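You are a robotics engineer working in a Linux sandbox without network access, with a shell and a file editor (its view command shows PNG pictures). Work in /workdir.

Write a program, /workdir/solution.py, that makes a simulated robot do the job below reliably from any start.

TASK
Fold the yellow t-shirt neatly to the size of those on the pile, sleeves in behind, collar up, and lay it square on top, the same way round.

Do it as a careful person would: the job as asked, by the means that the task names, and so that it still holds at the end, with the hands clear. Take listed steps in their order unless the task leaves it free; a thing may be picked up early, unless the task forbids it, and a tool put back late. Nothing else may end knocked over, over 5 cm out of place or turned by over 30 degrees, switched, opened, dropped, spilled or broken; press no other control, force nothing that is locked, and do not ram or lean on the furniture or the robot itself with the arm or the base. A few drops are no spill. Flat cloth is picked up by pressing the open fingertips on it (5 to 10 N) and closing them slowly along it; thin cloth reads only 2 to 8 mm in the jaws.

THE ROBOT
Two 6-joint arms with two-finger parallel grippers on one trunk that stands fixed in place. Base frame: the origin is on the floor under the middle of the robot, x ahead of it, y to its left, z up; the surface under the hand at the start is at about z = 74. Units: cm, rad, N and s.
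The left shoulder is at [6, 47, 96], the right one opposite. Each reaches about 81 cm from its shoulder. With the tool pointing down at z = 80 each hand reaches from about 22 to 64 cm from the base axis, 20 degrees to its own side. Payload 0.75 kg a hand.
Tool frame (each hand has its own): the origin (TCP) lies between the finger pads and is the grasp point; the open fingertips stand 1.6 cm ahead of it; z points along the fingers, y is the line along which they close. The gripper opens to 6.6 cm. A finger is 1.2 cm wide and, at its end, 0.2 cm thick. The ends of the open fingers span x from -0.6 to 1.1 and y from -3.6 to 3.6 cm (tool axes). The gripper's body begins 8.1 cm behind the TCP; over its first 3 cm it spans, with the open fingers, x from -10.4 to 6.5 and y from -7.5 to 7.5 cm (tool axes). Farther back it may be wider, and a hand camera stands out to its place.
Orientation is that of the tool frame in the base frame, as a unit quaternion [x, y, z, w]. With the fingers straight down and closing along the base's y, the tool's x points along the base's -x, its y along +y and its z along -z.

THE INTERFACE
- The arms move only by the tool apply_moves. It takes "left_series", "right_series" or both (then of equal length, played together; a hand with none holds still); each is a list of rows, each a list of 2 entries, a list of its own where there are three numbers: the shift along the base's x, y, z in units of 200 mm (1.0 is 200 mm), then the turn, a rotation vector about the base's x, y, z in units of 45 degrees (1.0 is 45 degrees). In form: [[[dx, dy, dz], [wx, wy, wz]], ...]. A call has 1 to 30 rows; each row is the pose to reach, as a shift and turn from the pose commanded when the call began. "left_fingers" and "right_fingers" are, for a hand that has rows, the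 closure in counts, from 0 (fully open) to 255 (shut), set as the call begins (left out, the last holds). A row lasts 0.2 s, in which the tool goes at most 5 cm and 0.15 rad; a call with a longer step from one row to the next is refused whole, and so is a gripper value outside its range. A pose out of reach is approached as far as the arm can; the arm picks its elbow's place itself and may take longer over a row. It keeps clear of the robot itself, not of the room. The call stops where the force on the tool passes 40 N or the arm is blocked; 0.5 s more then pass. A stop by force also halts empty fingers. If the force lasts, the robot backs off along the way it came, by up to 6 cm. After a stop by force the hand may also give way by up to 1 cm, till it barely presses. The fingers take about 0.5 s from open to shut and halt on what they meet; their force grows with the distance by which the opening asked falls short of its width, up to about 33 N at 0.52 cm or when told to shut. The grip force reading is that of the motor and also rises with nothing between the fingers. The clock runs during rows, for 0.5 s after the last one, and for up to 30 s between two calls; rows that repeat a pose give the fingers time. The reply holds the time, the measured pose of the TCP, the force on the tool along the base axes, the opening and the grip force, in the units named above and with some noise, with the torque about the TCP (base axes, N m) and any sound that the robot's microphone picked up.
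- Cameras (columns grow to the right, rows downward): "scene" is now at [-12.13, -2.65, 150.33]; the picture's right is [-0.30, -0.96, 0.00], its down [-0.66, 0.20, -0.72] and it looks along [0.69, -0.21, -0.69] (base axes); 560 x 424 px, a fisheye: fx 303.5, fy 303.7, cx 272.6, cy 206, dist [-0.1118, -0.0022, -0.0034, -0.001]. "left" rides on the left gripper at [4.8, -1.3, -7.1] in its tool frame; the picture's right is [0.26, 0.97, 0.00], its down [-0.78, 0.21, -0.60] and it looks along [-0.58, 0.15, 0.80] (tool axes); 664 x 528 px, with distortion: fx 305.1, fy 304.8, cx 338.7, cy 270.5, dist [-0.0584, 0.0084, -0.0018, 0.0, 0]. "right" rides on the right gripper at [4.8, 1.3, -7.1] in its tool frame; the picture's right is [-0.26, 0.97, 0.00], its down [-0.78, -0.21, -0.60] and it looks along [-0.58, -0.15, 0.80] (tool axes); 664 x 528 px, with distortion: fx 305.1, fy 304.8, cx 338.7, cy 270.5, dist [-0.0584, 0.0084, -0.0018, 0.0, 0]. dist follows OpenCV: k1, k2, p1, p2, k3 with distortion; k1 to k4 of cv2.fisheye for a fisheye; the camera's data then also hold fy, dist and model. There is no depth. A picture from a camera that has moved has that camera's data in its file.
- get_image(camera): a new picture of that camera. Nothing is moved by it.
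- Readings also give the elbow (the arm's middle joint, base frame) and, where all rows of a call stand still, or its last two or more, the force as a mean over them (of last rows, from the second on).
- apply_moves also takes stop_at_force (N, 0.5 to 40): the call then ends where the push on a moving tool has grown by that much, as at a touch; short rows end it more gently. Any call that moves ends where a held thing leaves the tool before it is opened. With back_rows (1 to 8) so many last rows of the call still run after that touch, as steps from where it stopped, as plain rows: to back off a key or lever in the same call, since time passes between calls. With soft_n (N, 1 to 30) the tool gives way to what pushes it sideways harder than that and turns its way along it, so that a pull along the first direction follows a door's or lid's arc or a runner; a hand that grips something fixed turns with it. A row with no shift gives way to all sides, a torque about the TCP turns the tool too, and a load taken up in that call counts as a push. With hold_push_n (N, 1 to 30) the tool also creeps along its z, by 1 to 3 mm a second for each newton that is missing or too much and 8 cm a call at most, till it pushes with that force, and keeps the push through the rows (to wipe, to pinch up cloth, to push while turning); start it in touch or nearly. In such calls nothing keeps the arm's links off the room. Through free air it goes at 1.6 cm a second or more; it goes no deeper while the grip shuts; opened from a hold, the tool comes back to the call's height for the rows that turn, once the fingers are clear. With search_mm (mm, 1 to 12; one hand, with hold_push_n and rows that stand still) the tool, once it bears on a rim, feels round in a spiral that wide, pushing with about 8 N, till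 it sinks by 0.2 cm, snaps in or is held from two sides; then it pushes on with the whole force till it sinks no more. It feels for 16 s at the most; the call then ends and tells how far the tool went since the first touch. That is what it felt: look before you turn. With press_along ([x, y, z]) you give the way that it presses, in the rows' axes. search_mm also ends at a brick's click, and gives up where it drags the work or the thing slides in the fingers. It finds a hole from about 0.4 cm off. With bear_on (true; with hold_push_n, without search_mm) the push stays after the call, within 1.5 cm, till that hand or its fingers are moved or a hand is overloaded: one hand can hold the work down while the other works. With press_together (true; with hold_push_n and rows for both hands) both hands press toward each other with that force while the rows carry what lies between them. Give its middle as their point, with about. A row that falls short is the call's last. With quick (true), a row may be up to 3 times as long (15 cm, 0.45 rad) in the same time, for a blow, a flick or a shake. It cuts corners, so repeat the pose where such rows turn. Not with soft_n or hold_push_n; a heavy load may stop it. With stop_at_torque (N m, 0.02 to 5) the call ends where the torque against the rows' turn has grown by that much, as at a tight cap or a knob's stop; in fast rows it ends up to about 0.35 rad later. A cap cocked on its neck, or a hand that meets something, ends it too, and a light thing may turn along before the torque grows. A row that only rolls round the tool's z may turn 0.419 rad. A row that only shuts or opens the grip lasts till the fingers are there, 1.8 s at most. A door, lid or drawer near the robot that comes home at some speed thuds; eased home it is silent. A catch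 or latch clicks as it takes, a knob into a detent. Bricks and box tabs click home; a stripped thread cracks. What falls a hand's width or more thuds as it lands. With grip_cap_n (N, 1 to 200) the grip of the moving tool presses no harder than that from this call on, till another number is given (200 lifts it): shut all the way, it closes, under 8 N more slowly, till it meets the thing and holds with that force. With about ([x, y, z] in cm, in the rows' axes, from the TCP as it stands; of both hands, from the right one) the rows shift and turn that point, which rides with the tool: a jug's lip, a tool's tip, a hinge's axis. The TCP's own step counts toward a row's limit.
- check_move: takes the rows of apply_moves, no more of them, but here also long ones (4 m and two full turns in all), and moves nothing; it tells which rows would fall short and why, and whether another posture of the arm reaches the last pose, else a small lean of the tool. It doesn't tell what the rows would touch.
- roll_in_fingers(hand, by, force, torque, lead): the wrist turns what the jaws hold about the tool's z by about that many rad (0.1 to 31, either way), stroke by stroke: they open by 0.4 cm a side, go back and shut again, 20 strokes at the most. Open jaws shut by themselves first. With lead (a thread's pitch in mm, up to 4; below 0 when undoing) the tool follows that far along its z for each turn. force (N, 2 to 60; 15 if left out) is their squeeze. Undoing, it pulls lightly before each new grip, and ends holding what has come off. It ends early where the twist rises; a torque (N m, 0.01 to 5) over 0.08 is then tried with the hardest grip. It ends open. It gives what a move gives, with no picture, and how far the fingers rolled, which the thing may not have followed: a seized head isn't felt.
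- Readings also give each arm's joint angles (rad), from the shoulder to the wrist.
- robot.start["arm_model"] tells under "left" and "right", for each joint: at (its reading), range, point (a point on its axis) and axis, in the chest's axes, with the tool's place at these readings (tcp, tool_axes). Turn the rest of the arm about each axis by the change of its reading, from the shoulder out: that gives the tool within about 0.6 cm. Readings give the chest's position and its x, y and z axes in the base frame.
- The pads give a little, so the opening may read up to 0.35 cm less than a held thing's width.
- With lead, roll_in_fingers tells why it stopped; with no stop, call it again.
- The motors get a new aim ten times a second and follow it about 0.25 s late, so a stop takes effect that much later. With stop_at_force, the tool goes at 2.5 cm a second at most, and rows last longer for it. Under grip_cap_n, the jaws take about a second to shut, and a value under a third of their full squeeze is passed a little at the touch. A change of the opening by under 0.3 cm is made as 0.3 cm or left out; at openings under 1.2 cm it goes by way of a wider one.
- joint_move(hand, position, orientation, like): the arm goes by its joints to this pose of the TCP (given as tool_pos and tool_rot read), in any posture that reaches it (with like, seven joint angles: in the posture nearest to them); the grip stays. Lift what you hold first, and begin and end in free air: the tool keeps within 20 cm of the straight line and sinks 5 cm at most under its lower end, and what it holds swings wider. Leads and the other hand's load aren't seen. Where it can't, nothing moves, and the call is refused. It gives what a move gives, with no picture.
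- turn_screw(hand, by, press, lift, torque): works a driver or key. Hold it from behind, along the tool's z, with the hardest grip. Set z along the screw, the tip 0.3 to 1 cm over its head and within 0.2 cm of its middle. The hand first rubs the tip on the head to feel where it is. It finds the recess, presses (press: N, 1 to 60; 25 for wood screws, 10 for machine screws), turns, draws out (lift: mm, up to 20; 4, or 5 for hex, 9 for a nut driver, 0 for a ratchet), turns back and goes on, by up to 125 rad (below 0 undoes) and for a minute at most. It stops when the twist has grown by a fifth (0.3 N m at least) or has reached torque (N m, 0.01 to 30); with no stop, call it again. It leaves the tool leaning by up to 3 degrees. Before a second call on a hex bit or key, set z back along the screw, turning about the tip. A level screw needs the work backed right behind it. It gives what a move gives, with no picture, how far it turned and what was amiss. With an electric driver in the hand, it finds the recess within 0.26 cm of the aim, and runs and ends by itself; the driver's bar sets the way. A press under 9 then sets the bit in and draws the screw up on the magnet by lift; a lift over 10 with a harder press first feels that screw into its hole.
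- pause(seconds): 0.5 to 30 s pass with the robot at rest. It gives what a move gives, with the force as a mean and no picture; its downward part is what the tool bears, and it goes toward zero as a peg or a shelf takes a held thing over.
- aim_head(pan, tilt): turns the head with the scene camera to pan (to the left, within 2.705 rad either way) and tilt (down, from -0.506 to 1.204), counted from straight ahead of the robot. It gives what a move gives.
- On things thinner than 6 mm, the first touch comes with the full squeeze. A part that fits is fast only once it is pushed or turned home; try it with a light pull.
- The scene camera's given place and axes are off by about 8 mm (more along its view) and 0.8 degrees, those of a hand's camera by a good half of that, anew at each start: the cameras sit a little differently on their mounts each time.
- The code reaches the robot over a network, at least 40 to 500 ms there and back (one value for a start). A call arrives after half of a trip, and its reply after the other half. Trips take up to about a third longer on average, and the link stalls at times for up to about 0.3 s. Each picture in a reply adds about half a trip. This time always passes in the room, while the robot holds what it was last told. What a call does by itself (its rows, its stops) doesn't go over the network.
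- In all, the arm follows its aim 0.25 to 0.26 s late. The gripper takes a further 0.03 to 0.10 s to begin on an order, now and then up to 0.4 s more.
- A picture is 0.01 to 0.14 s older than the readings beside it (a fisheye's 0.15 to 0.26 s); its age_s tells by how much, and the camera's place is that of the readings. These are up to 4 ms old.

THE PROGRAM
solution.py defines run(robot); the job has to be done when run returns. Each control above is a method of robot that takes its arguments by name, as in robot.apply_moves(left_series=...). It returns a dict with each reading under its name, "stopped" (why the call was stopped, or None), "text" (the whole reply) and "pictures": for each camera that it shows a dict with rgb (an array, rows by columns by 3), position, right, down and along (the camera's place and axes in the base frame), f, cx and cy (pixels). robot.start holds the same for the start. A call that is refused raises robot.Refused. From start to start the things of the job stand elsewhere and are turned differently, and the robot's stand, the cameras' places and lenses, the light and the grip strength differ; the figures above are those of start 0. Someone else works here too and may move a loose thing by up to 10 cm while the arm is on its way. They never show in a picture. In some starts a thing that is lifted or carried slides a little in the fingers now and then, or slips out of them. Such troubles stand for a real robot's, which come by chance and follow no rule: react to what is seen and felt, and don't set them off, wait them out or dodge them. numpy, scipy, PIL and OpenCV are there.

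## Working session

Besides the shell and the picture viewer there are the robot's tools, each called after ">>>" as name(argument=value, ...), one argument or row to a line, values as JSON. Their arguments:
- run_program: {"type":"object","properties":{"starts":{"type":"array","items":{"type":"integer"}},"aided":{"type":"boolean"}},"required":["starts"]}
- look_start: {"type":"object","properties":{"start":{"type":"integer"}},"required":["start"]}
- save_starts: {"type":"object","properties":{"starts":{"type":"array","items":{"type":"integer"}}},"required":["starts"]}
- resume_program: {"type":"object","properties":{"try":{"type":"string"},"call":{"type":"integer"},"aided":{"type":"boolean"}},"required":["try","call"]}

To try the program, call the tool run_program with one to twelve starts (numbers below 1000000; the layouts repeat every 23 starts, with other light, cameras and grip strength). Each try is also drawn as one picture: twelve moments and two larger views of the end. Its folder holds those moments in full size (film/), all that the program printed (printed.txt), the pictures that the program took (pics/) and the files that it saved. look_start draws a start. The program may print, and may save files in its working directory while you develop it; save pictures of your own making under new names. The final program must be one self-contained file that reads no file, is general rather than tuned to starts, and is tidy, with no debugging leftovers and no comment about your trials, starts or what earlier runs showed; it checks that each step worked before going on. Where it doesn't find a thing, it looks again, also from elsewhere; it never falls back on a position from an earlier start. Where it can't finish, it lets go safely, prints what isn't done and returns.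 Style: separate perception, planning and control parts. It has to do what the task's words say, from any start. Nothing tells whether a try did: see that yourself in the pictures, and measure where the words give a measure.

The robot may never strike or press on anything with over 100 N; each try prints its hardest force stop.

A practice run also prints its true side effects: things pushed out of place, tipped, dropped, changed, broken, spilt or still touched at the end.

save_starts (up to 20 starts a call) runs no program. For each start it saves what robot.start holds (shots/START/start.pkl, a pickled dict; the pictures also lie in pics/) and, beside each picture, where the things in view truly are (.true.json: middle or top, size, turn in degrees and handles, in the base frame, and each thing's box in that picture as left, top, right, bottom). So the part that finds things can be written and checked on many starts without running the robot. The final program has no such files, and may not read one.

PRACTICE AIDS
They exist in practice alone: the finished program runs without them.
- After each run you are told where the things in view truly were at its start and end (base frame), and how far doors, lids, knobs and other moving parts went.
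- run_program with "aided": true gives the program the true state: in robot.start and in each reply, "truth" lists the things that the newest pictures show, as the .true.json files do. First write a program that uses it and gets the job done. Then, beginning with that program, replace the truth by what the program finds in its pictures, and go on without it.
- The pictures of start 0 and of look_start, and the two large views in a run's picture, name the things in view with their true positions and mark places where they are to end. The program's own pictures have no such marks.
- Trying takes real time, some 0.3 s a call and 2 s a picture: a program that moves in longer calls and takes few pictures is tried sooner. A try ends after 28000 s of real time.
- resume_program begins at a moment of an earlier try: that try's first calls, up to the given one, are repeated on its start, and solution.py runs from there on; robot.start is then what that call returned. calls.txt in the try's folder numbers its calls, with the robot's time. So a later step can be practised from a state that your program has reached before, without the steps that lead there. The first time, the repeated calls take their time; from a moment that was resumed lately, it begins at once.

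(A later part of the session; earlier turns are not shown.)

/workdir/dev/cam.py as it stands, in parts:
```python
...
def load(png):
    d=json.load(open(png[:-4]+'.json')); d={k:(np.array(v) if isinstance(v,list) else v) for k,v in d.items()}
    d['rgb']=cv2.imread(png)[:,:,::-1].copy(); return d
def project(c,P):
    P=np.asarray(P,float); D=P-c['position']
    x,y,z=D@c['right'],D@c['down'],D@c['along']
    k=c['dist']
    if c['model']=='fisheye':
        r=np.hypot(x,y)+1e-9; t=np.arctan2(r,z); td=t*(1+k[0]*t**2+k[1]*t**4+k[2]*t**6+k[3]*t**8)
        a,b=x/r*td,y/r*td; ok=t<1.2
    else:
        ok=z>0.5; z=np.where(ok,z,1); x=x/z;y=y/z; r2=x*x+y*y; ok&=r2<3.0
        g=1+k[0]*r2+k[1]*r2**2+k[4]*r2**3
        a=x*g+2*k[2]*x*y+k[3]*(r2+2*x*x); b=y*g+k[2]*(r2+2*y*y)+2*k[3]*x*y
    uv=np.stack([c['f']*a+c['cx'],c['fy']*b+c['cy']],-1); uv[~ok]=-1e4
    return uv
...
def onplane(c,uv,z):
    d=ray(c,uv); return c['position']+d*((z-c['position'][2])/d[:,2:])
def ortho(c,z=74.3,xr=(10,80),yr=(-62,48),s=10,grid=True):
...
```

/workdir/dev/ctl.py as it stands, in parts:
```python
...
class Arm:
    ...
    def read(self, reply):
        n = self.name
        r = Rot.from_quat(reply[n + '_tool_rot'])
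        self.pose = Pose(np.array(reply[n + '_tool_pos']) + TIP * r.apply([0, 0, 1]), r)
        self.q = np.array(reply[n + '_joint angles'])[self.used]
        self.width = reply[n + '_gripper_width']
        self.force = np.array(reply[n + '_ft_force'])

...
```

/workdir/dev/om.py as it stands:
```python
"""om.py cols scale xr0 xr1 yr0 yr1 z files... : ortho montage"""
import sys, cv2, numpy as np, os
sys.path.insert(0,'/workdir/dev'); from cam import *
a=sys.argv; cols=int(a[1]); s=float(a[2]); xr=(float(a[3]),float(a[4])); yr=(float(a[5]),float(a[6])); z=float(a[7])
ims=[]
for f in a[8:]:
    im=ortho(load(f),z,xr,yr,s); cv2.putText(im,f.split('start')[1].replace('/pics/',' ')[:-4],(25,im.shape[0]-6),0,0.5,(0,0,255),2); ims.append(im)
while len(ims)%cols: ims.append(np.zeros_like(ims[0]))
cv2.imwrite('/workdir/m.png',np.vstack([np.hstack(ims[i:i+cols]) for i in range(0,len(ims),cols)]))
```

View /workdir/m.png

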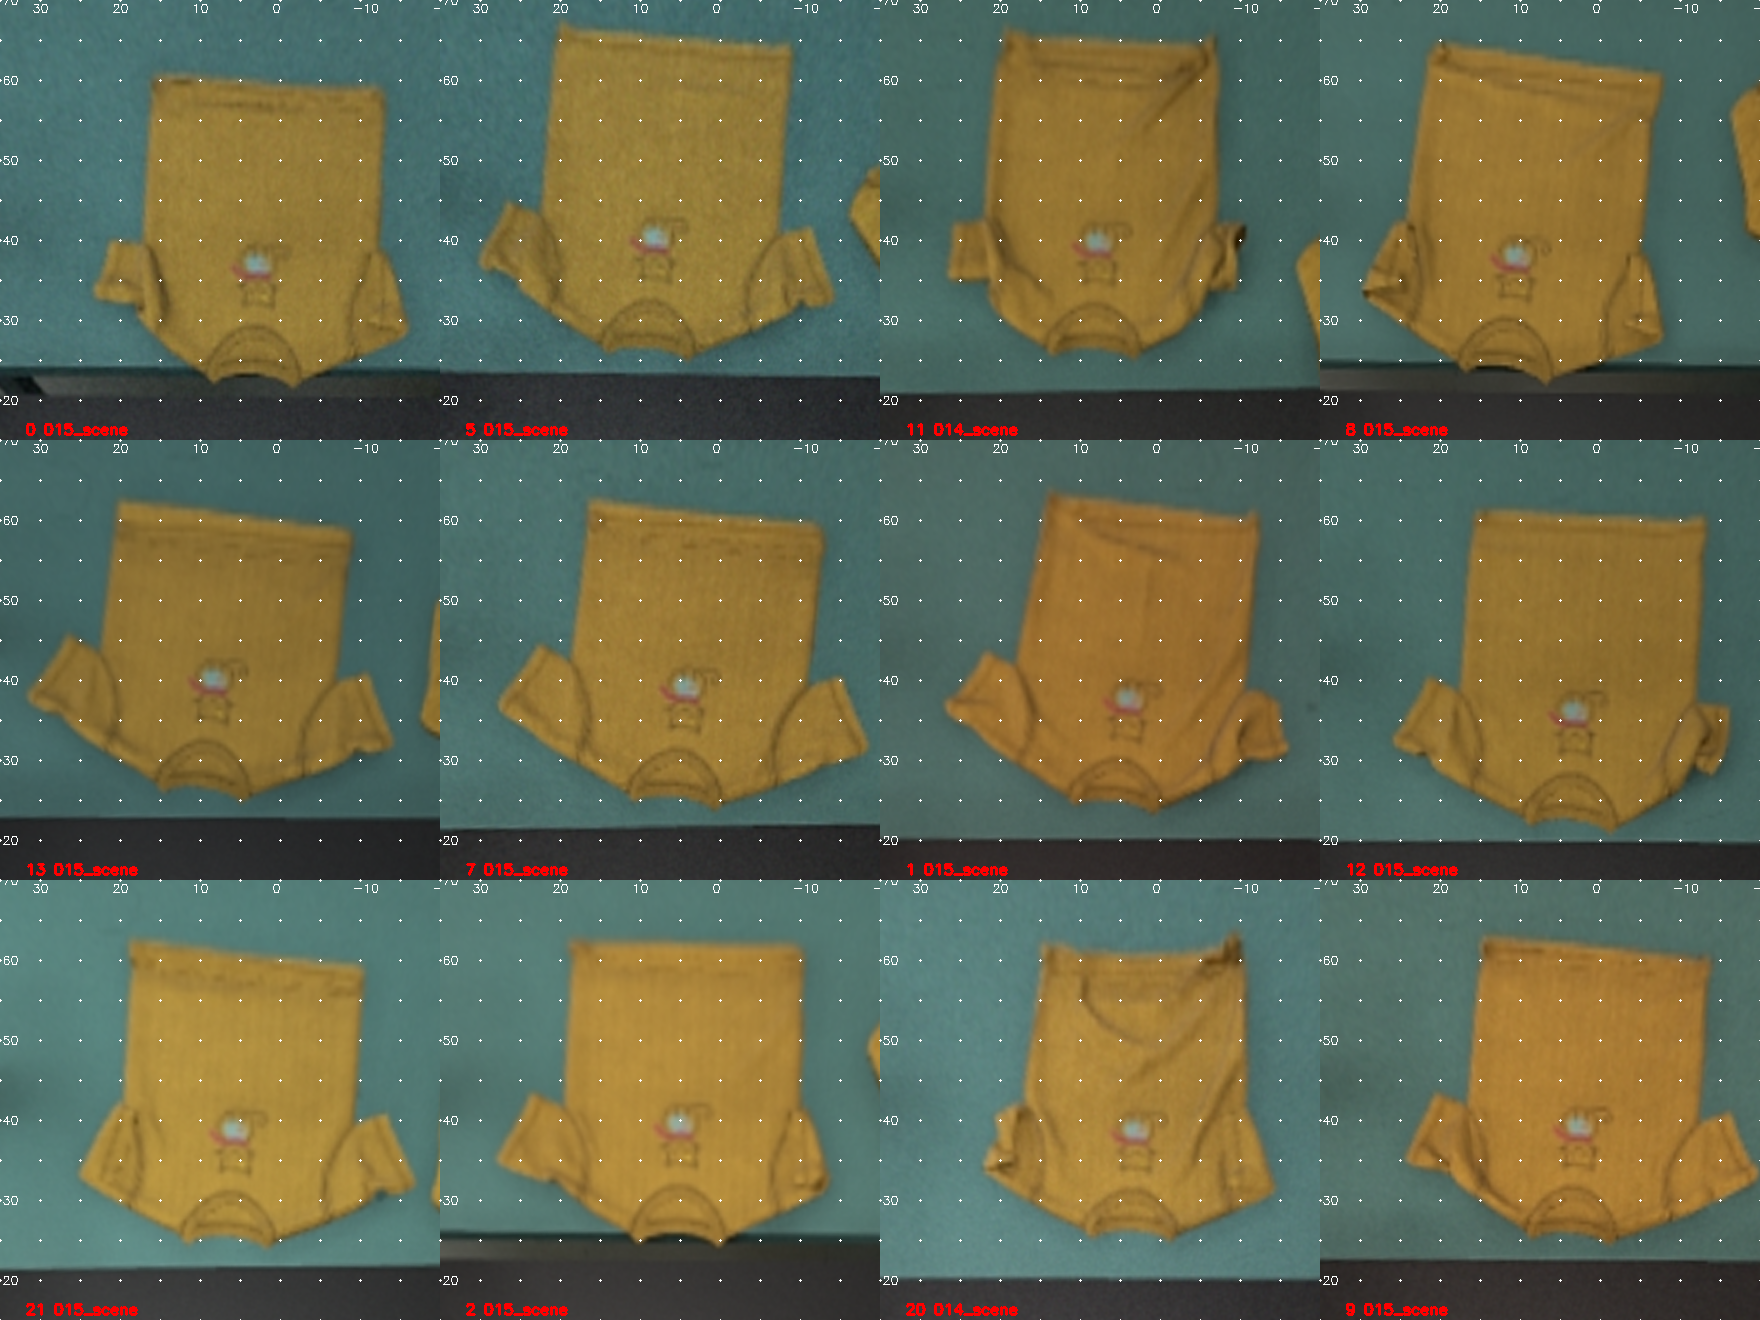

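```bash
cd /workdir/dev; python om.py 4 8 15 70 -20 35 74.6 $(for s in 7 1; do ls ../runs/018_start$s/pics/*scene.png | sed -n '5p;7p;8p;9p'; done; for s in 0 12 9 5; do ls ../runs/018_start$s/pics/*scene.png | sed -n '5p;7p'; done); for s in 7 1 9; do echo == $s; grep -v "above" ../runs/018_start$s/log.txt | cut -c1-170 | sed -n '/^beta/,$p' | grep -v "^left\|^right\|^chest\|^head\|^clock\|^stops\|TRUTH" | head -24; done
```

```text
== 7
beta -0.15267946894680065 fold A from neck 5.581885884278709 1.4557337601184457
[65] press l [55.3  7.5 74.2] err [0. 0. 0.] rot [-0. -0.  0.] lean 22 Fz 6.0 w 4.99
[65] press r [30.9  8.4 74.5] err [0. 0. 0.] rot [-0. -0.  0.] lean 22 Fz 7.3 w 4.99
[67] closed l [55.5  7.4 74.2] err [0. 0. 0.] rot [-0. -0.  0.] lean 22 Fz 7.4 w 0.44
[67] closed r [30.9  8.6 74.4] err [0. 0. 0.] rot [1. 0. 0.] lean 22 Fz 11.7 w 0.49
[70] up l [55.1 21.3 87.3] err [-0.3  0.  -0.8] rot [ 0.  2. -0.] lean 20 Fz -2.1 w 0.44
[70] up r [30.5 18.3 82.5] err [-0.4 -0.6 -2.1] rot [-3.  1. -0.] lean 36 Fz -2.3 w 0.47
[74] down l [55.3  8.1 75.3] err [-0.1  0.3  0.3] rot [ 0. -1. -0.] lean 23 Fz 1.6 w 0.44
[74] down r [30.9  8.9 76. ] err [0.1 0.  1. ] rot [ 1. -0.  0.] lean 23 Fz -1.9 w 0.47
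STOP stopped in row 4 (left hand): the force on the tool passed its limit at 40 N (the readings are from after the stop); the commanded pose is now the measured one
[86] press l [40.5 19.7 74.3] err [0. 0. 0.] rot [0. 0. 0.] lean 24 Fz 0.9 w 4.94
[86] press r [40.6  6.7 73.9] err [0. 0. 0.] rot [0. 0. 0.] lean 24 Fz 1.7 w 4.97
[93] closed l [40.5 19.5 74.3] err [0. 0. 0.] rot [-0. -0. -0.] lean 25 Fz 9.7 w 0.29
[93] closed r [40.8  7.  73.9] err [0. 0. 0.] rot [ 1. -0.  0.] lean 25 Fz 8.5 w 0.31
[97] hang l [49.2  6.8 94.8] err [ 0.2  0.1 -0.3] rot [ 1.  0. -0.] lean 24 Fz -1.9 w 0.26
[97] hang r [49.4 -6.5 94.5] err [ 0.4  0.2 -0.7] rot [-1.  1. -0.] lean 25 Fz 0.4 w 0.31
[102] laid l [30.8  7.1 76.2] err [-0.2  0.4  0.5] rot [ 0. -0. -0.] lean 25 Fz 2.0 w 0.26
[102] laid r [30.6 -7.1 76.8] err [-0.4 -0.4  1.1] rot [ 0. -1.  0.] lean 25 Fz 2.3 w 0.31
== 1
beta 8.06699969950601 fold A from neck 5.569264114859808 5.192786691543363
[68] press l [56.7  7.5 74.2] err [0. 0. 0.] rot [ 0. -0. -0.] lean 30 Fz 6.2 w 5.01
[68] press r [32.2  4.8 74.4] err [0. 0. 0.] rot [-1. -0. -0.] lean 8 Fz 7.6 w 4.98
[70] closed l [56.8  7.2 74.2] err [0. 0. 0.] rot [-0. -0.  0.] lean 30 Fz 9.1 w 0.36
[70] closed r [32.3  5.  74.4] err [0. 0. 0.] rot [0. 0. 0.] lean 8 Fz 8.6 w 0.42
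[73] up l [54.3 21.1 87.3] err [-0.4  0.1 -0.8] rot [0. 2. 0.] lean 28 Fz -2.6 w 0.36
[73] up r [30.5 14.9 83.6] err [-0.3 -0.2 -1.1] rot [-2.  0.  0.] lean 23 Fz -2.3 w 0.39
STOP left hand out of reach, approached as far as the arm can: row 10 (row 10: the arm would meet the other arm; short by 1.5 cm and 0.0 rad)
[76] down l [56.2 10.  77.7] err [0. 0. 0.] rot [0. 0. 0.] lean 31 Fz 1.5 w 0.36
[76] down r [32.1  5.9 76.4] err [0. 0. 0.] rot [0. 0. 0.] lean 8 Fz -2.3 w 0.39
[89] press l [40.6 19.7 74.8] err [0. 0. 0.] rot [ 0. -0. -0.] lean 24 Fz 7.8 w 4.96
[89] press r [42.5  6.8 74.4] err [0. 0. 0.] rot [-0.  0.  0.] lean 30 Fz 6.3 w 4.98
[91] closed l [40.7 19.6 74.8] err [0. 0. 0.] rot [-1.  0.  0.] lean 25 Fz 9.5 w 0.36
[91] closed r [42.5  7.1 74.3] err [0. 0. 0.] rot [ 1. -0. -0.] lean 31 Fz 6.9 w 0.34
[96] hang l [49.1  6.9 94.5] err [ 0.1  0.2 -0.7] rot [ 1.  0. -0.] lean 24 Fz -2.1 w 0.36
[96] hang r [49.  -6.8 94.2] err [-0.  -0.1 -1. ] rot [-1.  1.  0.] lean 24 Fz 0.8 w 0.34
[100] laid l [30.8  7.  76.2] err [-0.2  0.3  0.5] rot [-0.  0.  0.] lean 25 Fz 2.1 w 0.36
[100] laid r [30.8 -7.1 76.7] err [-0.2 -0.4  1.1] rot [ 1. -1.  0.] lean 26 Fz 2.3 w 0.34
== 9
beta 6.4421780904920665 fold A from neck 5.6090026727967555 4.859633235455903
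[68] press l [56.8  7.9 74.1] err [0. 0. 0.] rot [ 0.  0. -0.] lean 28 Fz 5.5 w 4.96
[68] press r [32.3  5.9 74.5] err [0. 0. 0.] rot [-0.  0.  0.] lean 10 Fz 6.7 w 5.04
[70] closed l [57.   7.7 74.1] err [0. 0. 0.] rot [-0. -1. -0.] lean 29 Fz 6.4 w 0.48
[70] closed r [32.3  6.3 74.5] err [0. 0. 0.] rot [ 1. -0.  0.] lean 10 Fz 9.1 w 0.44
[72] up l [54.9 21.4 87.5] err [-0.4 -0.1 -0.6] rot [0. 2. 0.] lean 26 Fz -0.8 w 0.48
[72] up r [31.1 15.7 83.3] err [-0.1 -0.6 -1.3] rot [-3.  1. -0.] lean 26 Fz -2.2 w 0.4
STOP left hand out of reach, approached as far as the arm can: row 10 (row 10: the arm would meet the other arm; short by 0.7 cm and 0.0 rad)
[76] down l [56.4 10.1 76.6] err [0. 0. 0.] rot [0. 0. 0.] lean 28 Fz 2.0 w 0.48
[76] down r [32.1  7.2 76.7] err [0. 0. 0.] rot [0. 0. 0.] lean 10 Fz -2.8 w 0.4
STOP left hand out of reach, approached as far as the arm can: row 1 (row 1: the arm would meet the other arm; short by 1.3 cm and 0.0 rad)
[88] press l [40.8 19.7 74.6] err [0. 0. 0.] rot [0. 0. 0.] lean 24 Fz 10.1 w 4.96
[88] press r [42.6  7.5 74.4] err [0. 0. 0.] rot [ 0. -0. -0.] lean 34 Fz 6.4 w 5.0
[90] closed l [41.  19.5 74.6] err [0. 0. 0.] rot [-0.  0.  0.] lean 24 Fz 9.4 w 0.44
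[90] closed r [42.8  7.6 74.3] err [0. 0. 0.] rot [ 0. -0.  0.] lean 34 Fz 9.8 w 0.0
MISS ['right']
[94] press r [42.7  7.7 74.9] err [0. 0. 0.] rot [ 1. -0.  0.] lean 35 Fz 2.6 w 5.68
[96] closed r [42.8  7.8 74.2] err [0. 0. 0.] rot [ 0. -0.  0.] lean 34 Fz 2.9 w 0.0
MISS ['right']
[100] press r [42.6  7.9 75.2] err [0. 0. 0.] rot [ 1. -0.  0.] lean 35 Fz 0.3 w 5.68
[102] closed r [42.8  7.8 74.3] err [0. 0. 0.] rot [ 0. -1. -0.] lean 34 Fz 2.3 w 0.0
MISS ['right']
Traceback (most recent call last):
  File "solution.py", line 311, in run
```

View /workdir/m.png

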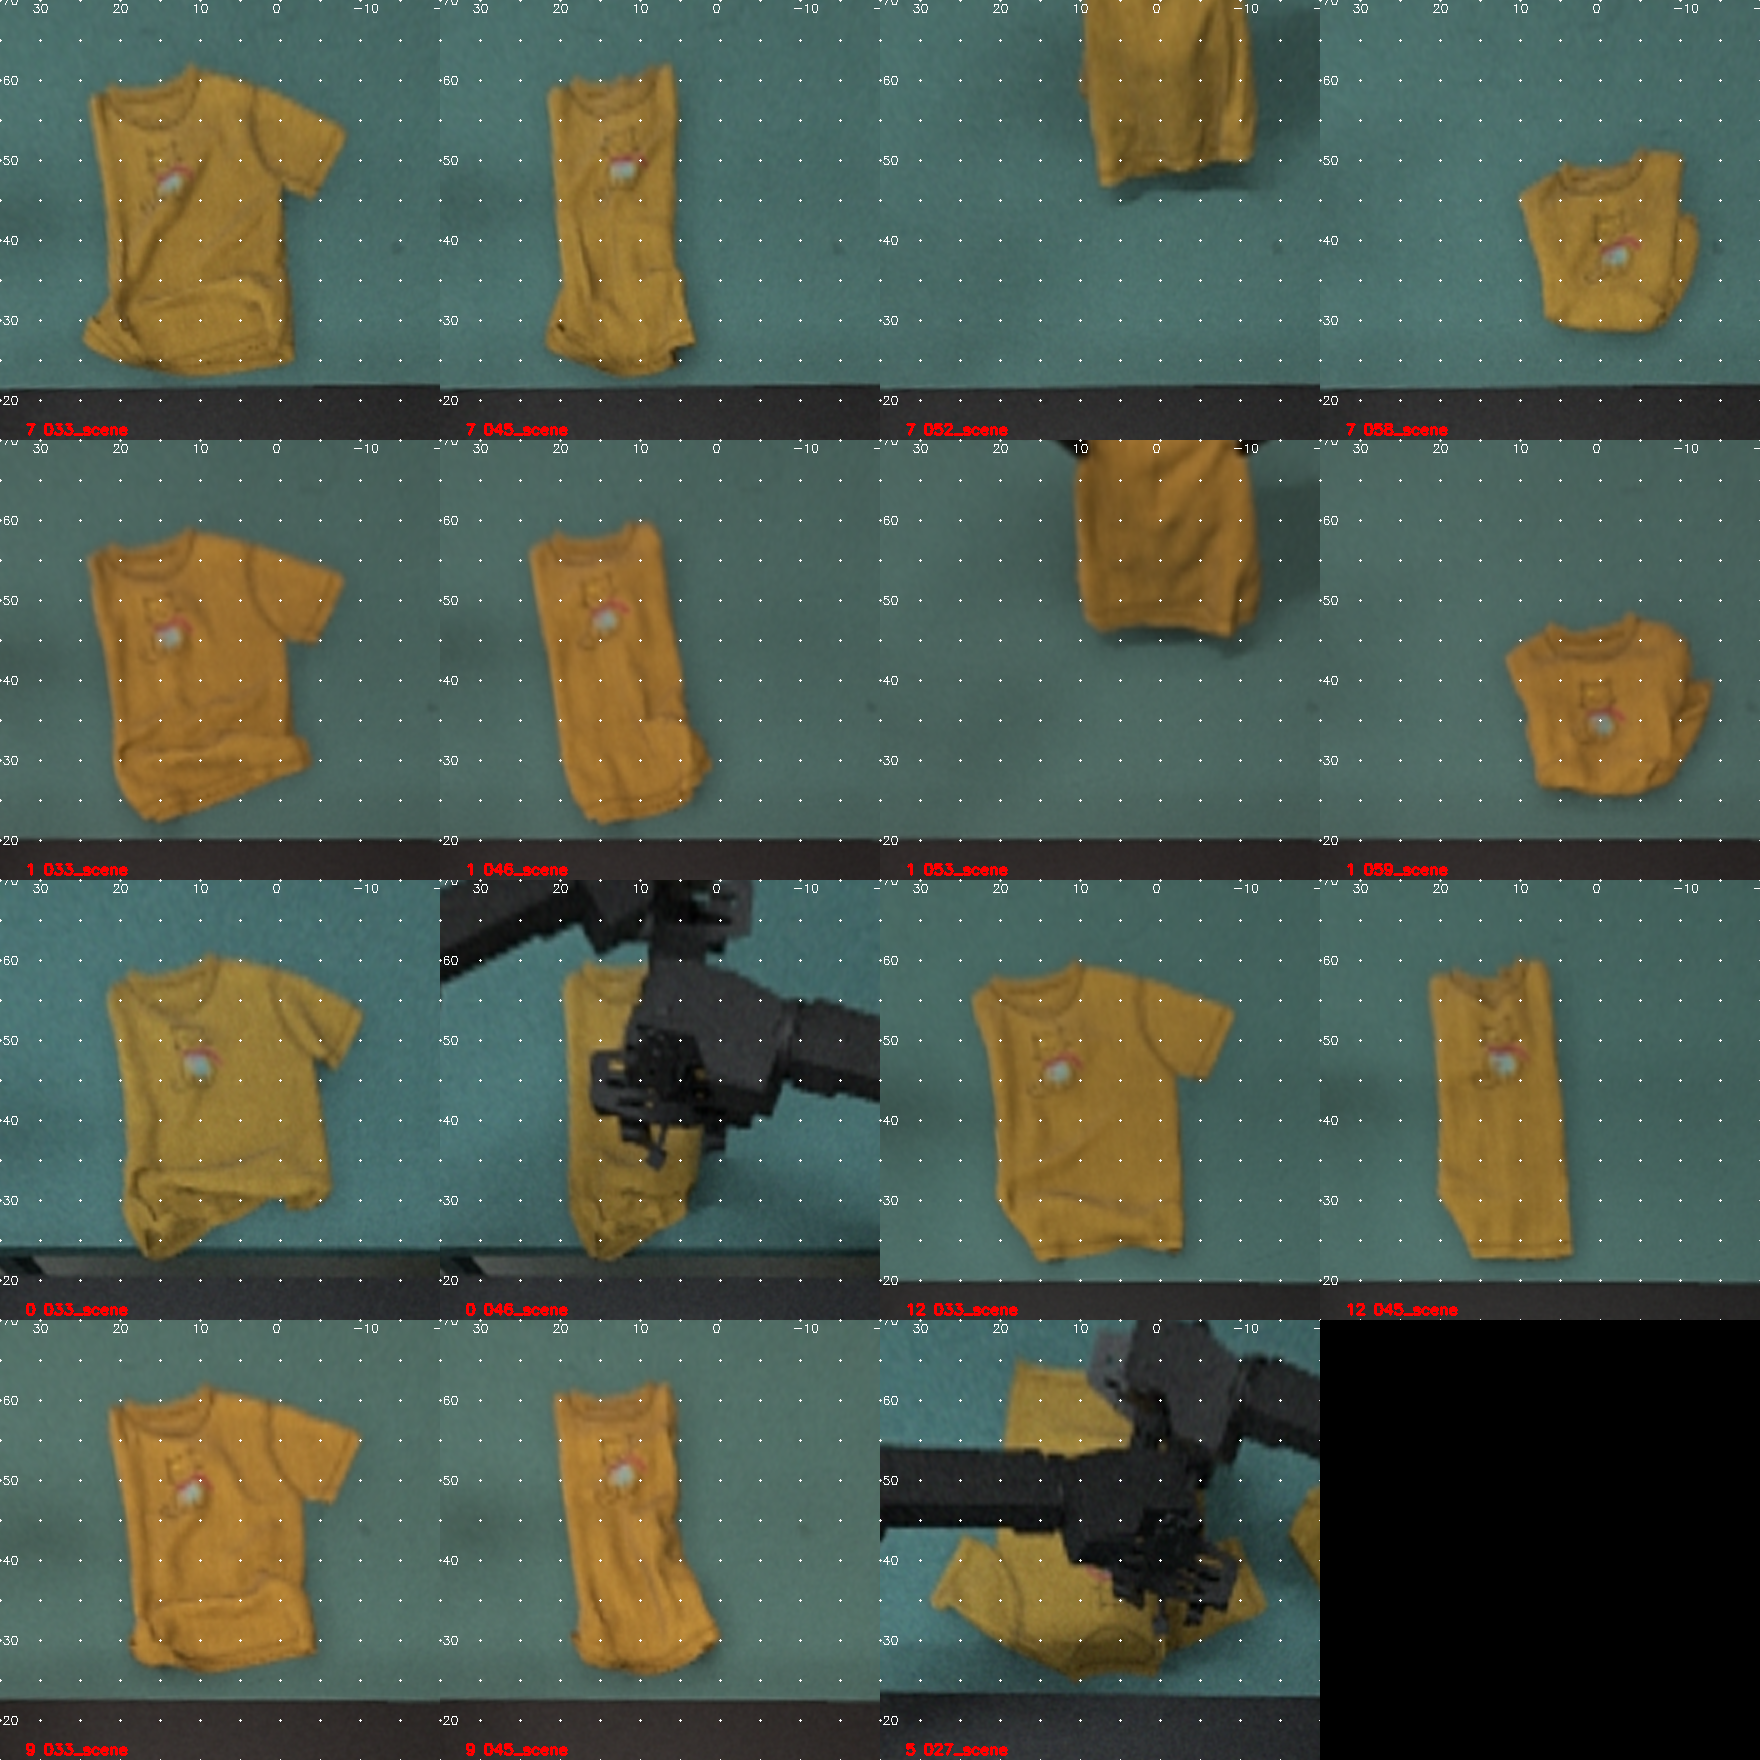

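```bash
mkdir -p /workdir/src; cd /workdir/src; cat > a_head.py <<'E'
"""Folds a t-shirt that lies on its front and lays it on a pile of folded ones.

The shirt is turned face up by its hem. Each side is then pinched up along its
crease, so that side and sleeve hang free and are laid under; with the first
side the shirt is also swung round to the pile's way. The strip is picked up
across its middle, which folds it in half, and laid on the pile. As that takes
both hands, the pile is slid into their reach first and back to its place last.

Lengths are in cm and angles in degrees, in the base frame.
"""
import cv2
import numpy as np
from scipy import ndimage, optimize
from scipy.spatial.transform import Rotation as Rot

HANDS = ('left', 'right')
SIDE = {'left': 1, 'right': -1}
TABLE = 74.15


class Trouble(Exception):
    """A step did not work."""


def unit(deg):
    return np.array([np.cos(np.radians(deg)), np.sin(np.radians(deg))])


def bearing(v):
    return np.degrees(np.arctan2(v[1], v[0]))


def wrap(deg):
    return (deg + 180) % 360 - 180


def xyz(xy, z):
    return np.array([xy[0], xy[1], z], float)


class Frame:
    """Axes in the table's plane: u runs towards the collar, v to the left of it."""

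    def __init__(self, origin, heading):
        self.origin, self.heading = np.array(origin, float), float(heading)
        self.u, self.v = unit(heading), unit(heading + 90)

    def at(self, u, v=0.0):
        return self.origin + np.multiply.outer(u, self.u) + np.multiply.outer(v, self.v)

    def local(self, points):
        return (np.asarray(points) - self.origin) @ np.array([self.u, self.v]).T

    def moved(self, u=0.0, v=0.0, turn=0.0):
        return Frame(self.at(u, v), self.heading + turn)


E
cat > b_see.py <<'E'
# ---------------------------------------------------------------- perception

# Half of the shirt's outline as (u, v), from the hem to the nape; u = 0 joins the collar's tips.
PATTERN = np.array([(-39.2, 0), (-39.2, 15.1), (-16.2, 15.1), (-17.4, 18.5), (-8.6, 23), (-0.6, 6.3), (0, 5), (-1.3, 3), (-1.6, 0)])
LENGTH, HALF_WIDTH = -PATTERN[0, 0], PATTERN[1, 1]
PILE_HEIGHT = 4.0
CELL = 0.25
GRID_X, GRID_Y = np.arange(14, 80, CELL), np.arange(-68, 50, CELL)


def shirt_outline(spacing=0.5):
    corners = np.vstack([PATTERN, PATTERN[::-1] * [1, -1]])
    return np.vstack([np.linspace(a, b, int(np.linalg.norm(b - a) / spacing), endpoint=False) for a, b in zip(corners, corners[1:])])


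class Camera:
    """The head's fisheye, with a correction of its place (3 cm) and axes (3 rad)."""

    def __init__(self, picture, correction=np.zeros(6)):
        self.picture = picture
        self.place = np.array(picture['position']) + correction[:3]
        self.axes = Rot.from_rotvec(correction[3:]).apply([picture[k] for k in ('right', 'down', 'along')])

    def pixel(self, points):
        p, k = self.picture, self.picture['dist']
        x, y, z = np.moveaxis((points - self.place) @ self.axes.T, -1, 0)
        r = np.hypot(x, y) + 1e-9
        t = np.arctan2(r, z)
        t = t * (1 + k[0] * t ** 2 + k[1] * t ** 4 + k[2] * t ** 6 + k[3] * t ** 8)
        return np.stack([p['f'] * x / r * t + p['cx'], p['fy'] * y / r * t + p['cy']], -1)

    def colours(self, points):
        uv = self.pixel(points).astype(np.float32)
        return cv2.remap(self.picture['rgb'].astype(np.float32), uv[..., 0], uv[..., 1], cv2.INTER_LINEAR)


class TopView:
    """What a picture shows in the plane at height z: yellow cloth, and where the robot hides the view."""

    def __init__(self, camera, z=TABLE + 0.4):
        self.camera, self.z = camera, z
        self.xy = np.stack(np.meshgrid(GRID_X, GRID_Y, indexing='ij'), -1)
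        self.rgb = cv2.GaussianBlur(camera.colours(np.dstack([self.xy, np.full(self.xy.shape[:2], z)])), (0, 0), 0.8)
        warmth, light = self.rgb[..., 0] - self.rgb[..., 2], self.rgb.sum(-1) + 1
        yellow, table = warmth > 0.2 * light + 10, warmth < -0.06 * light
        if yellow.sum() * CELL ** 2 < 50 or not table.any():
            raise Trouble('no yellow cloth is in view')
        self.yellow = warmth > (np.median(warmth[yellow]) + np.median(warmth[table])) / 2
        self.cloth = ndimage.binary_fill_holes(ndimage.binary_opening(self.yellow, iterations=2))
        dark = ~self.cloth & (light < 0.55 * np.median(light[table])) & (warmth > -0.07 * light)
        self.hidden = ndimage.binary_dilation(ndimage.binary_opening(dark, iterations=2), iterations=4)
        self.keep(self.cloth)

    def keep(self, cloth):
        self.cloth = cloth
        inside, outside = ndimage.distance_transform_edt(cloth), ndimage.distance_transform_edt(~cloth)
        self.depth = ndimage.gaussian_filter(np.where(cloth, inside - 0.5, 0.5 - outside) * CELL, 1)

    def sample(self, field, points):
        cells = np.moveaxis((points - [GRID_X[0], GRID_Y[0]]) / CELL, -1, 0)
        return ndimage.map_coordinates(field.astype(float), cells, order=1, mode='nearest')

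    def drop(self, frame, half_length, half_width):
        """Leave out the cloth within this rectangle."""
        local = np.abs(frame.local(self.xy))
        self.keep(self.cloth & ((local[..., 0] > half_length) | (local[..., 1] > half_width)))

    def fit(self, frame, outline, turning=True):
        """The frame moved so that the outline lies on the cloth's edge, and the share of it that does."""
        for reach in (2.0, 0.5):
            seen = outline[self.sample(self.hidden, frame.at(*outline.T)) < 0.5]
            if len(seen) < 0.3 * len(outline):
                return frame, 0.0

            def misfit(x):
                return np.r_[self.sample(self.depth, frame.moved(*x).at(*seen.T)), 0.05 * x]

            step = optimize.least_squares(misfit, np.zeros(3 if turning else 2), loss='cauchy', f_scale=reach, diff_step=None,
                                          jac=lambda x: np.array([(misfit(x + d) - misfit(x - d)) / 0.2 for d in 0.1 * np.eye(len(x))]).T).x
            frame = frame.moved(*step)
        return frame, np.mean(np.abs(self.sample(self.depth, frame.at(*seen.T))) < 0.8)

    def edge(self, starts, direction, reach=30.0):
        """Median distance from the starts to the cloth's edge that way; None if the edge is hidden."""
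        steps = np.arange(0, reach, 0.1)
        lines = starts[:, None] + steps[:, None] * direction
        outside = self.sample(self.depth, lines) < 0
        first = outside.argmax(1)
        valid = (first > 0) & (self.sample(self.hidden, lines[np.arange(len(lines)), first]) < 0.5)
        return float(np.median(steps[first[valid]])) if valid.any() else None

    def search(self, polygon, headings):
        """The frame in which the polygon covers most cloth and least bare table, to about 1 cm."""
        votes = np.where(self.cloth, 1, np.where(self.hidden, 0.3, -1))[::4, ::4].astype(np.float32)
        size, best = int(np.abs(polygon).max() * 1.5) + 2, (-np.inf, None)
        for heading in headings:
            stamp = np.zeros((2 * size + 1, 2 * size + 1), np.uint8)
            cv2.fillPoly(stamp, [np.int32(np.round(Frame((size, size), heading).at(*polygon.T)[:, ::-1]))], 1)
            score = cv2.filter2D(votes, -1, stamp.astype(np.float32), borderType=cv2.BORDER_CONSTANT) / stamp.sum()
            i, j = np.unravel_index(score.argmax(), score.shape)
            if score[i, j] > best[0]:
                best = (score[i, j], Frame(self.xy[4 * i, 4 * j], heading))
        return best[1]


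def find_spread_shirt(view):
    """Frame of a shirt that lies spread out."""
    outline = shirt_outline()
    centred = outline + [LENGTH / 2, 0]
    frame, share = view.fit(view.search(centred, range(-180, 180, 6)), centred)
    return frame.moved(LENGTH / 2), share
E
cat > /workdir/dev/vt.py <<'E'
import sys, json, glob, time
sys.path.insert(0,'/workdir/dev')
import cam as CAM
exec(open('/workdir/src/a_head.py').read()); exec(open('/workdir/src/b_see.py').read())
np.set_printoptions(precision=2, suppress=True, linewidth=200)
def draw(view, curves=(), box=(14,72,-30,40), s=2, text=''):
    im=view.rgb[:,:,::-1].clip(0,255).astype(np.uint8).copy(); im[view.hidden]//=2
    im=cv2.resize(im,None,fx=s,fy=s,interpolation=cv2.INTER_CUBIC)
    for c,col in curves:
        for p in np.atleast_2d(c): cv2.circle(im,(int(round(((p[1]-GRID_Y[0])/CELL+0.5)*s-0.5)),int(round(((p[0]-GRID_X[0])/CELL+0.5)*s-0.5))),1 if len(np.atleast_2d(c))>8 else 4,col,-1)
    i0,i1,j0,j1=[int((a-b)/CELL*s) for a,b in zip(box,(GRID_X[0],GRID_X[0],GRID_Y[0],GRID_Y[0]))]
    im=im[i0:i1,j0:j1][::-1,::-1].copy(); cv2.putText(im,text,(4,16),0,0.5,(255,255,255),1); return im
def sheet(ims,cols,out='/workdir/m.png'):
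    ims=list(ims)
    while len(ims)%cols: ims.append(ims[0]*0)
    cv2.imwrite(out,np.vstack([np.hstack(ims[i:i+cols]) for i in range(0,len(ims),cols)]))
E
cd /workdir/dev; cat > v1.py <<'E'
from vt import *
ims=[]
for s in (0,5,11,8,13,7):
    fs=sorted(glob.glob(f'/workdir/runs/018_start{s}/pics/*scene.png'))
    t0=time.time(); v=TopView(Camera(CAM.load(fs[1]))); f,q=find_spread_shirt(v)
    t=json.load(open(glob.glob(f'/workdir/shots/{s}/pics/*scene.true.json')[0]))['things'][0]; c=np.array(t['own_corners'])[:,:2]
    print(s,q,f.at(-LENGTH)-(c[0]+c[1])/2,f.heading-bearing(c[1]-c[0])+90,time.time()-t0)
    ims.append(draw(v,[(f.at(*shirt_outline().T),(0,0,255))],box=(14,76,-40,40),text=str(s)))
sheet(ims,3)
E
python v1.py
```

```text
0 0.9641434262948207 [-1.45 -1.11] -0.39467129191159245 0.09702301025390625
5 0.9006849315068494 [1.78 0.5 ] -0.7856414803608658 0.093597412109375
11 0.844 [ 0.25 -0.3 ] 0.6808119833878123 0.09110617637634277
8 0.9217081850533808 [-0.18  0.82] -0.19201515716326867 0.09232044219970703
13 0.9461883408071748 [1.19 1.03] -0.5088044860470262 0.09620904922485352
7 0.8831168831168831 [ 0.64 -0.83] 1.094653965172384 0.09857463836669922
```

View /workdir/m.png

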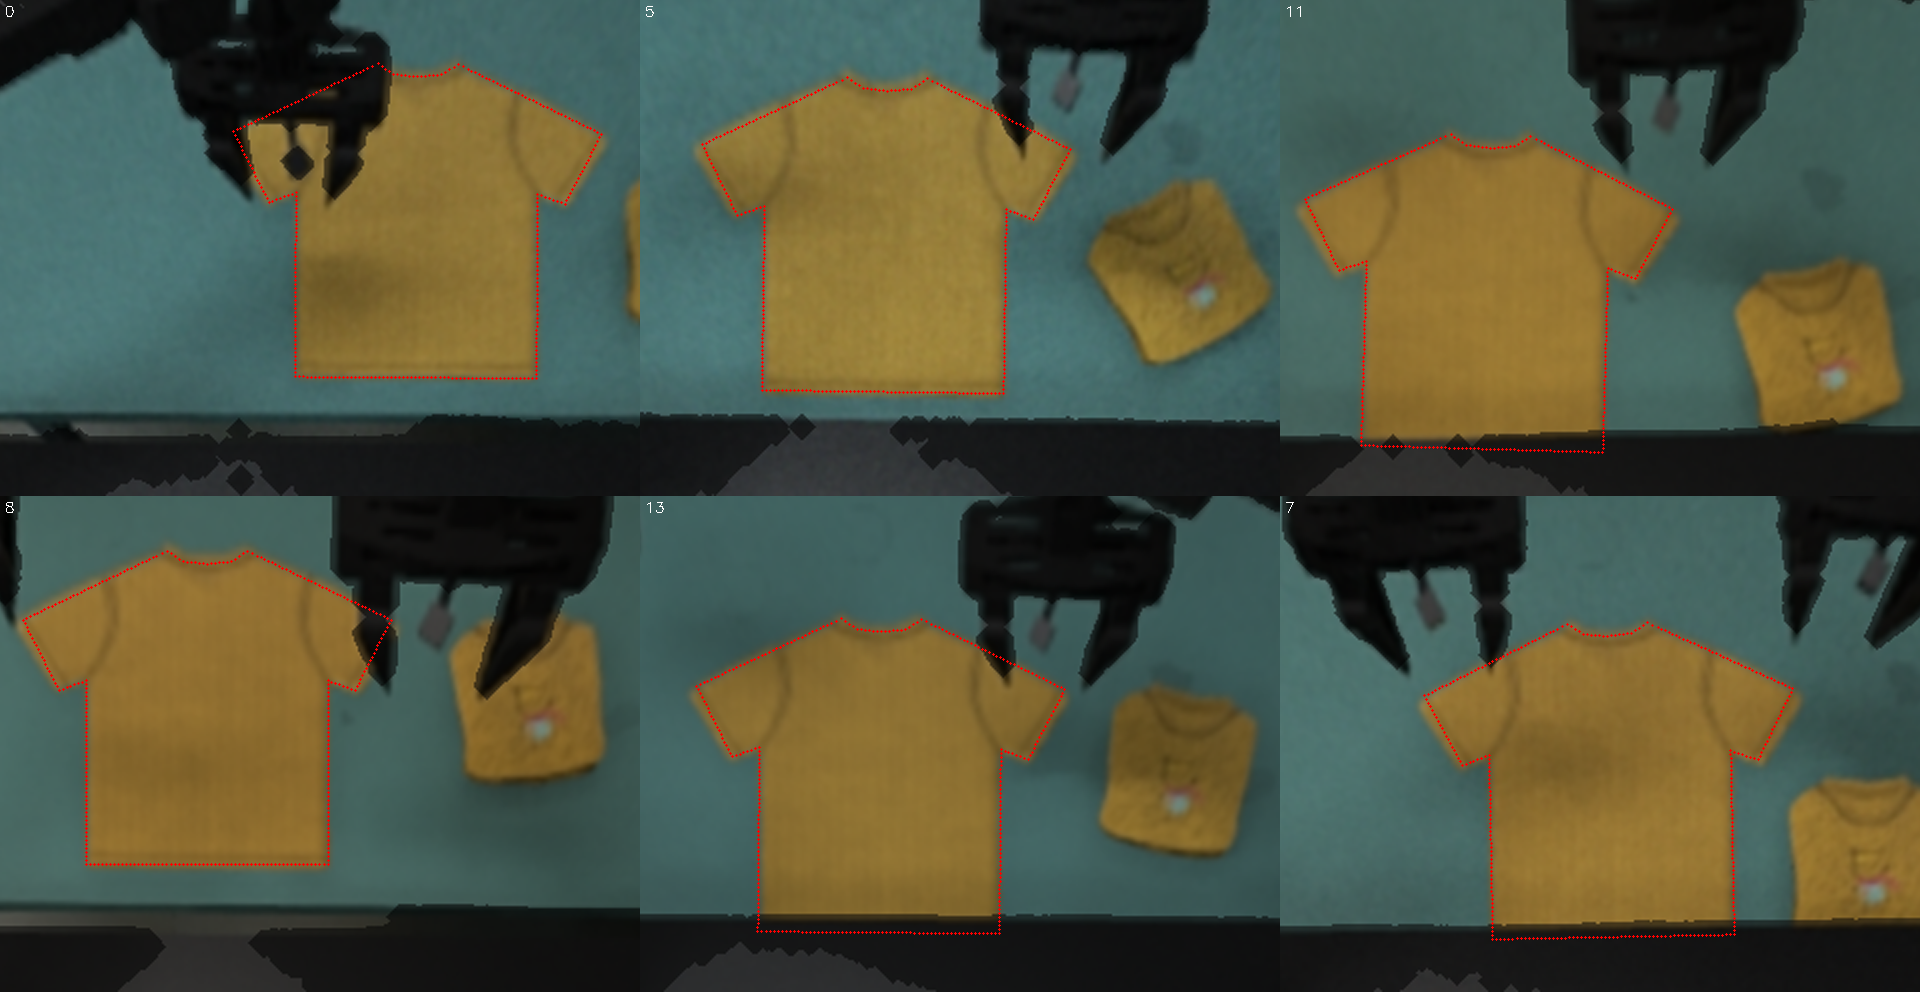

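```bash
cd /workdir/dev; cat > v2.py <<'E'
from vt import *
import vt
views=[]
for s in list(range(0,25))+[29,52,75,98]:
    f=glob.glob(f'/workdir/shots/{s}/pics/*scene.png')[0]
    v=TopView(Camera(CAM.load(f))); fr,q=find_spread_shirt(v)
    if q>0.75: views.append([v,fr])
print(len(views))
P=vt.PATTERN.copy()
def outl(P):
    c=np.vstack([P,P[::-1]*[1,-1]]); c0=np.vstack([PATTERN,PATTERN[::-1]*[1,-1]])
    return np.vstack([np.linspace(a,b,int(np.linalg.norm(b0-a0)/0.5),endpoint=False) for a,b,a0,b0 in zip(c,c[1:],c0,c0[1:])])
def unpack(x):
    Q=x.reshape(-1,2).copy(); Q[0]=(Q[1,0],0); Q[2,1]=Q[1,1]; Q[-1,1]=0; return Q
for it in range(3):
    ok=[v.sample(v.hidden,f.at(*outl(P).T))<0.5 for v,f in views]
    r=optimize.least_squares(lambda x: np.r_[np.concatenate([v.sample(v.depth,f.at(*outl(unpack(x))[k].T)) for (v,f),k in zip(views,ok)]),1.0*(x-PATTERN.ravel())],P.ravel()+1e-3,loss='soft_l1',f_scale=0.4,diff_step=1e-2)
    P=unpack(r.x)
    for w in views: w[1],q=w[0].fit(w[1],outl(P))
print(P)
E
python v2.py
```

```text
29
[[-39.28   0.  ]
 [-39.28  14.95]
 [-16.79  14.95]
 [-17.34  19.06]
 [ -9.2   23.84]
 [ -2.67  11.64]
 [ -0.1    4.22]
 [ -0.73   2.85]
 [ -1.16   0.  ]]
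```

```bash
cd /workdir/dev; sed -i 's/^PATTERN = .*/PATTERN = np.array([(-39.2, 0), (-39.2, 15), (-16.6, 15), (-17.4, 19), (-9.1, 23.8), (-2.7, 11.6), (0, 4.8), (-0.9, 2.8), (-1.2, 0)])/' ../src/b_see.py
cat > v3.py <<'E'
from vt import *
def calib(pic,t):
    v=TopView(Camera(pic)); fr,q=find_spread_shirt(v)
    c=np.array(t['own_corners'])[:,:2]; tf=Frame((c[0]+c[1])/2,bearing(c[1]-c[0])-90).moved(LENGTH)
    o=shirt_outline(); o=o[v.sample(v.hidden,fr.at(*o.T))<0.5]
    def res(x):
        cam=Camera(pic,x*[.8,.8,.8,.014,.014,.014]); P=np.c_[tf.at(*o.T),np.full(len(o),74.55)]
        # where the uncorrected camera would put these points
        uv=cam.pixel(P); W=CAM.onplane(pic,uv,v.z)[:,:2]
        return np.r_[v.sample(v.depth,W)/0.8,x]
    x=np.zeros(6)
    for fs in (3,0.7):
        x=optimize.least_squares(res,x,jac=lambda x: np.array([(res(x+d)-res(x-d))/0.1 for d in 0.05*np.eye(6)]).T,loss='soft_l1',f_scale=fs).x
    return x*[.8,.8,.8,.014,.014,.014],q
if __name__=='__main__':
    import pickle,os
    out={}
    for d in sorted(os.listdir('/workdir/shots'),key=int):
        f=glob.glob(f'/workdir/shots/{d}/pics/*scene.png')[0]; T=json.load(open(f[:-4]+'.true.json'))['things']
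        out[int(d)]=(f,T,*calib(CAM.load(f),T[0]))
    pickle.dump(out,open('calib.pkl','wb'))
    print(np.std([o[2] for o in out.values()],0)*[1,1,1,57,57,57],np.mean([o[2] for o in out.values()],0)*[1,1,1,57,57,57])
    ims=[]
    for z in (75.0,77.5):
      acc=[]
      for s,(f,T,x,q) in out.items():
        p=max(T[1:],key=lambda t:t['centre'][2]); fr=Frame(p['centre'][:2],p['yaw']+90)
        cam=Camera(CAM.load(f),x); U,V=np.meshgrid(np.arange(15,-15,-0.05),np.arange(15,-15,-0.05),indexing='ij')
        rgb=cam.colours(np.dstack([fr.at(U,V),np.full(U.shape,z)]))
        if (rgb.sum(-1)<90).mean()<0.02: acc.append(rgb)
      im=np.median(acc,0)[:,:,::-1].astype(np.uint8).copy(); print(len(acc))
      for k in range(-14,15,2):
        for l in range(-14,15,2): cv2.circle(im,(300-l*20,300-k*20),2 if (k%10 or l%10) else 4,(255,255,255),-1)
      ims.append(im)
    # table extents
    for s in (0,11):
        im=CAM.ortho(CAM.load(out[s][0]),74.15,(5,105),(-90,70),6)[:600]; ims.append(im)
    a=np.hstack(ims[:2]); b=np.hstack(ims[2:]); a=np.pad(a,((0,0),(0,b.shape[1]-a.shape[1]),(0,0)))
    cv2.imwrite('/workdir/m.png',np.vstack([a,b]))
E
python v3.py
```

```text
[0.94 0.29 0.77 0.41 0.51 0.44] [ 0.27 -0.    0.22 -0.17  0.17 -0.05]
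44
45
```

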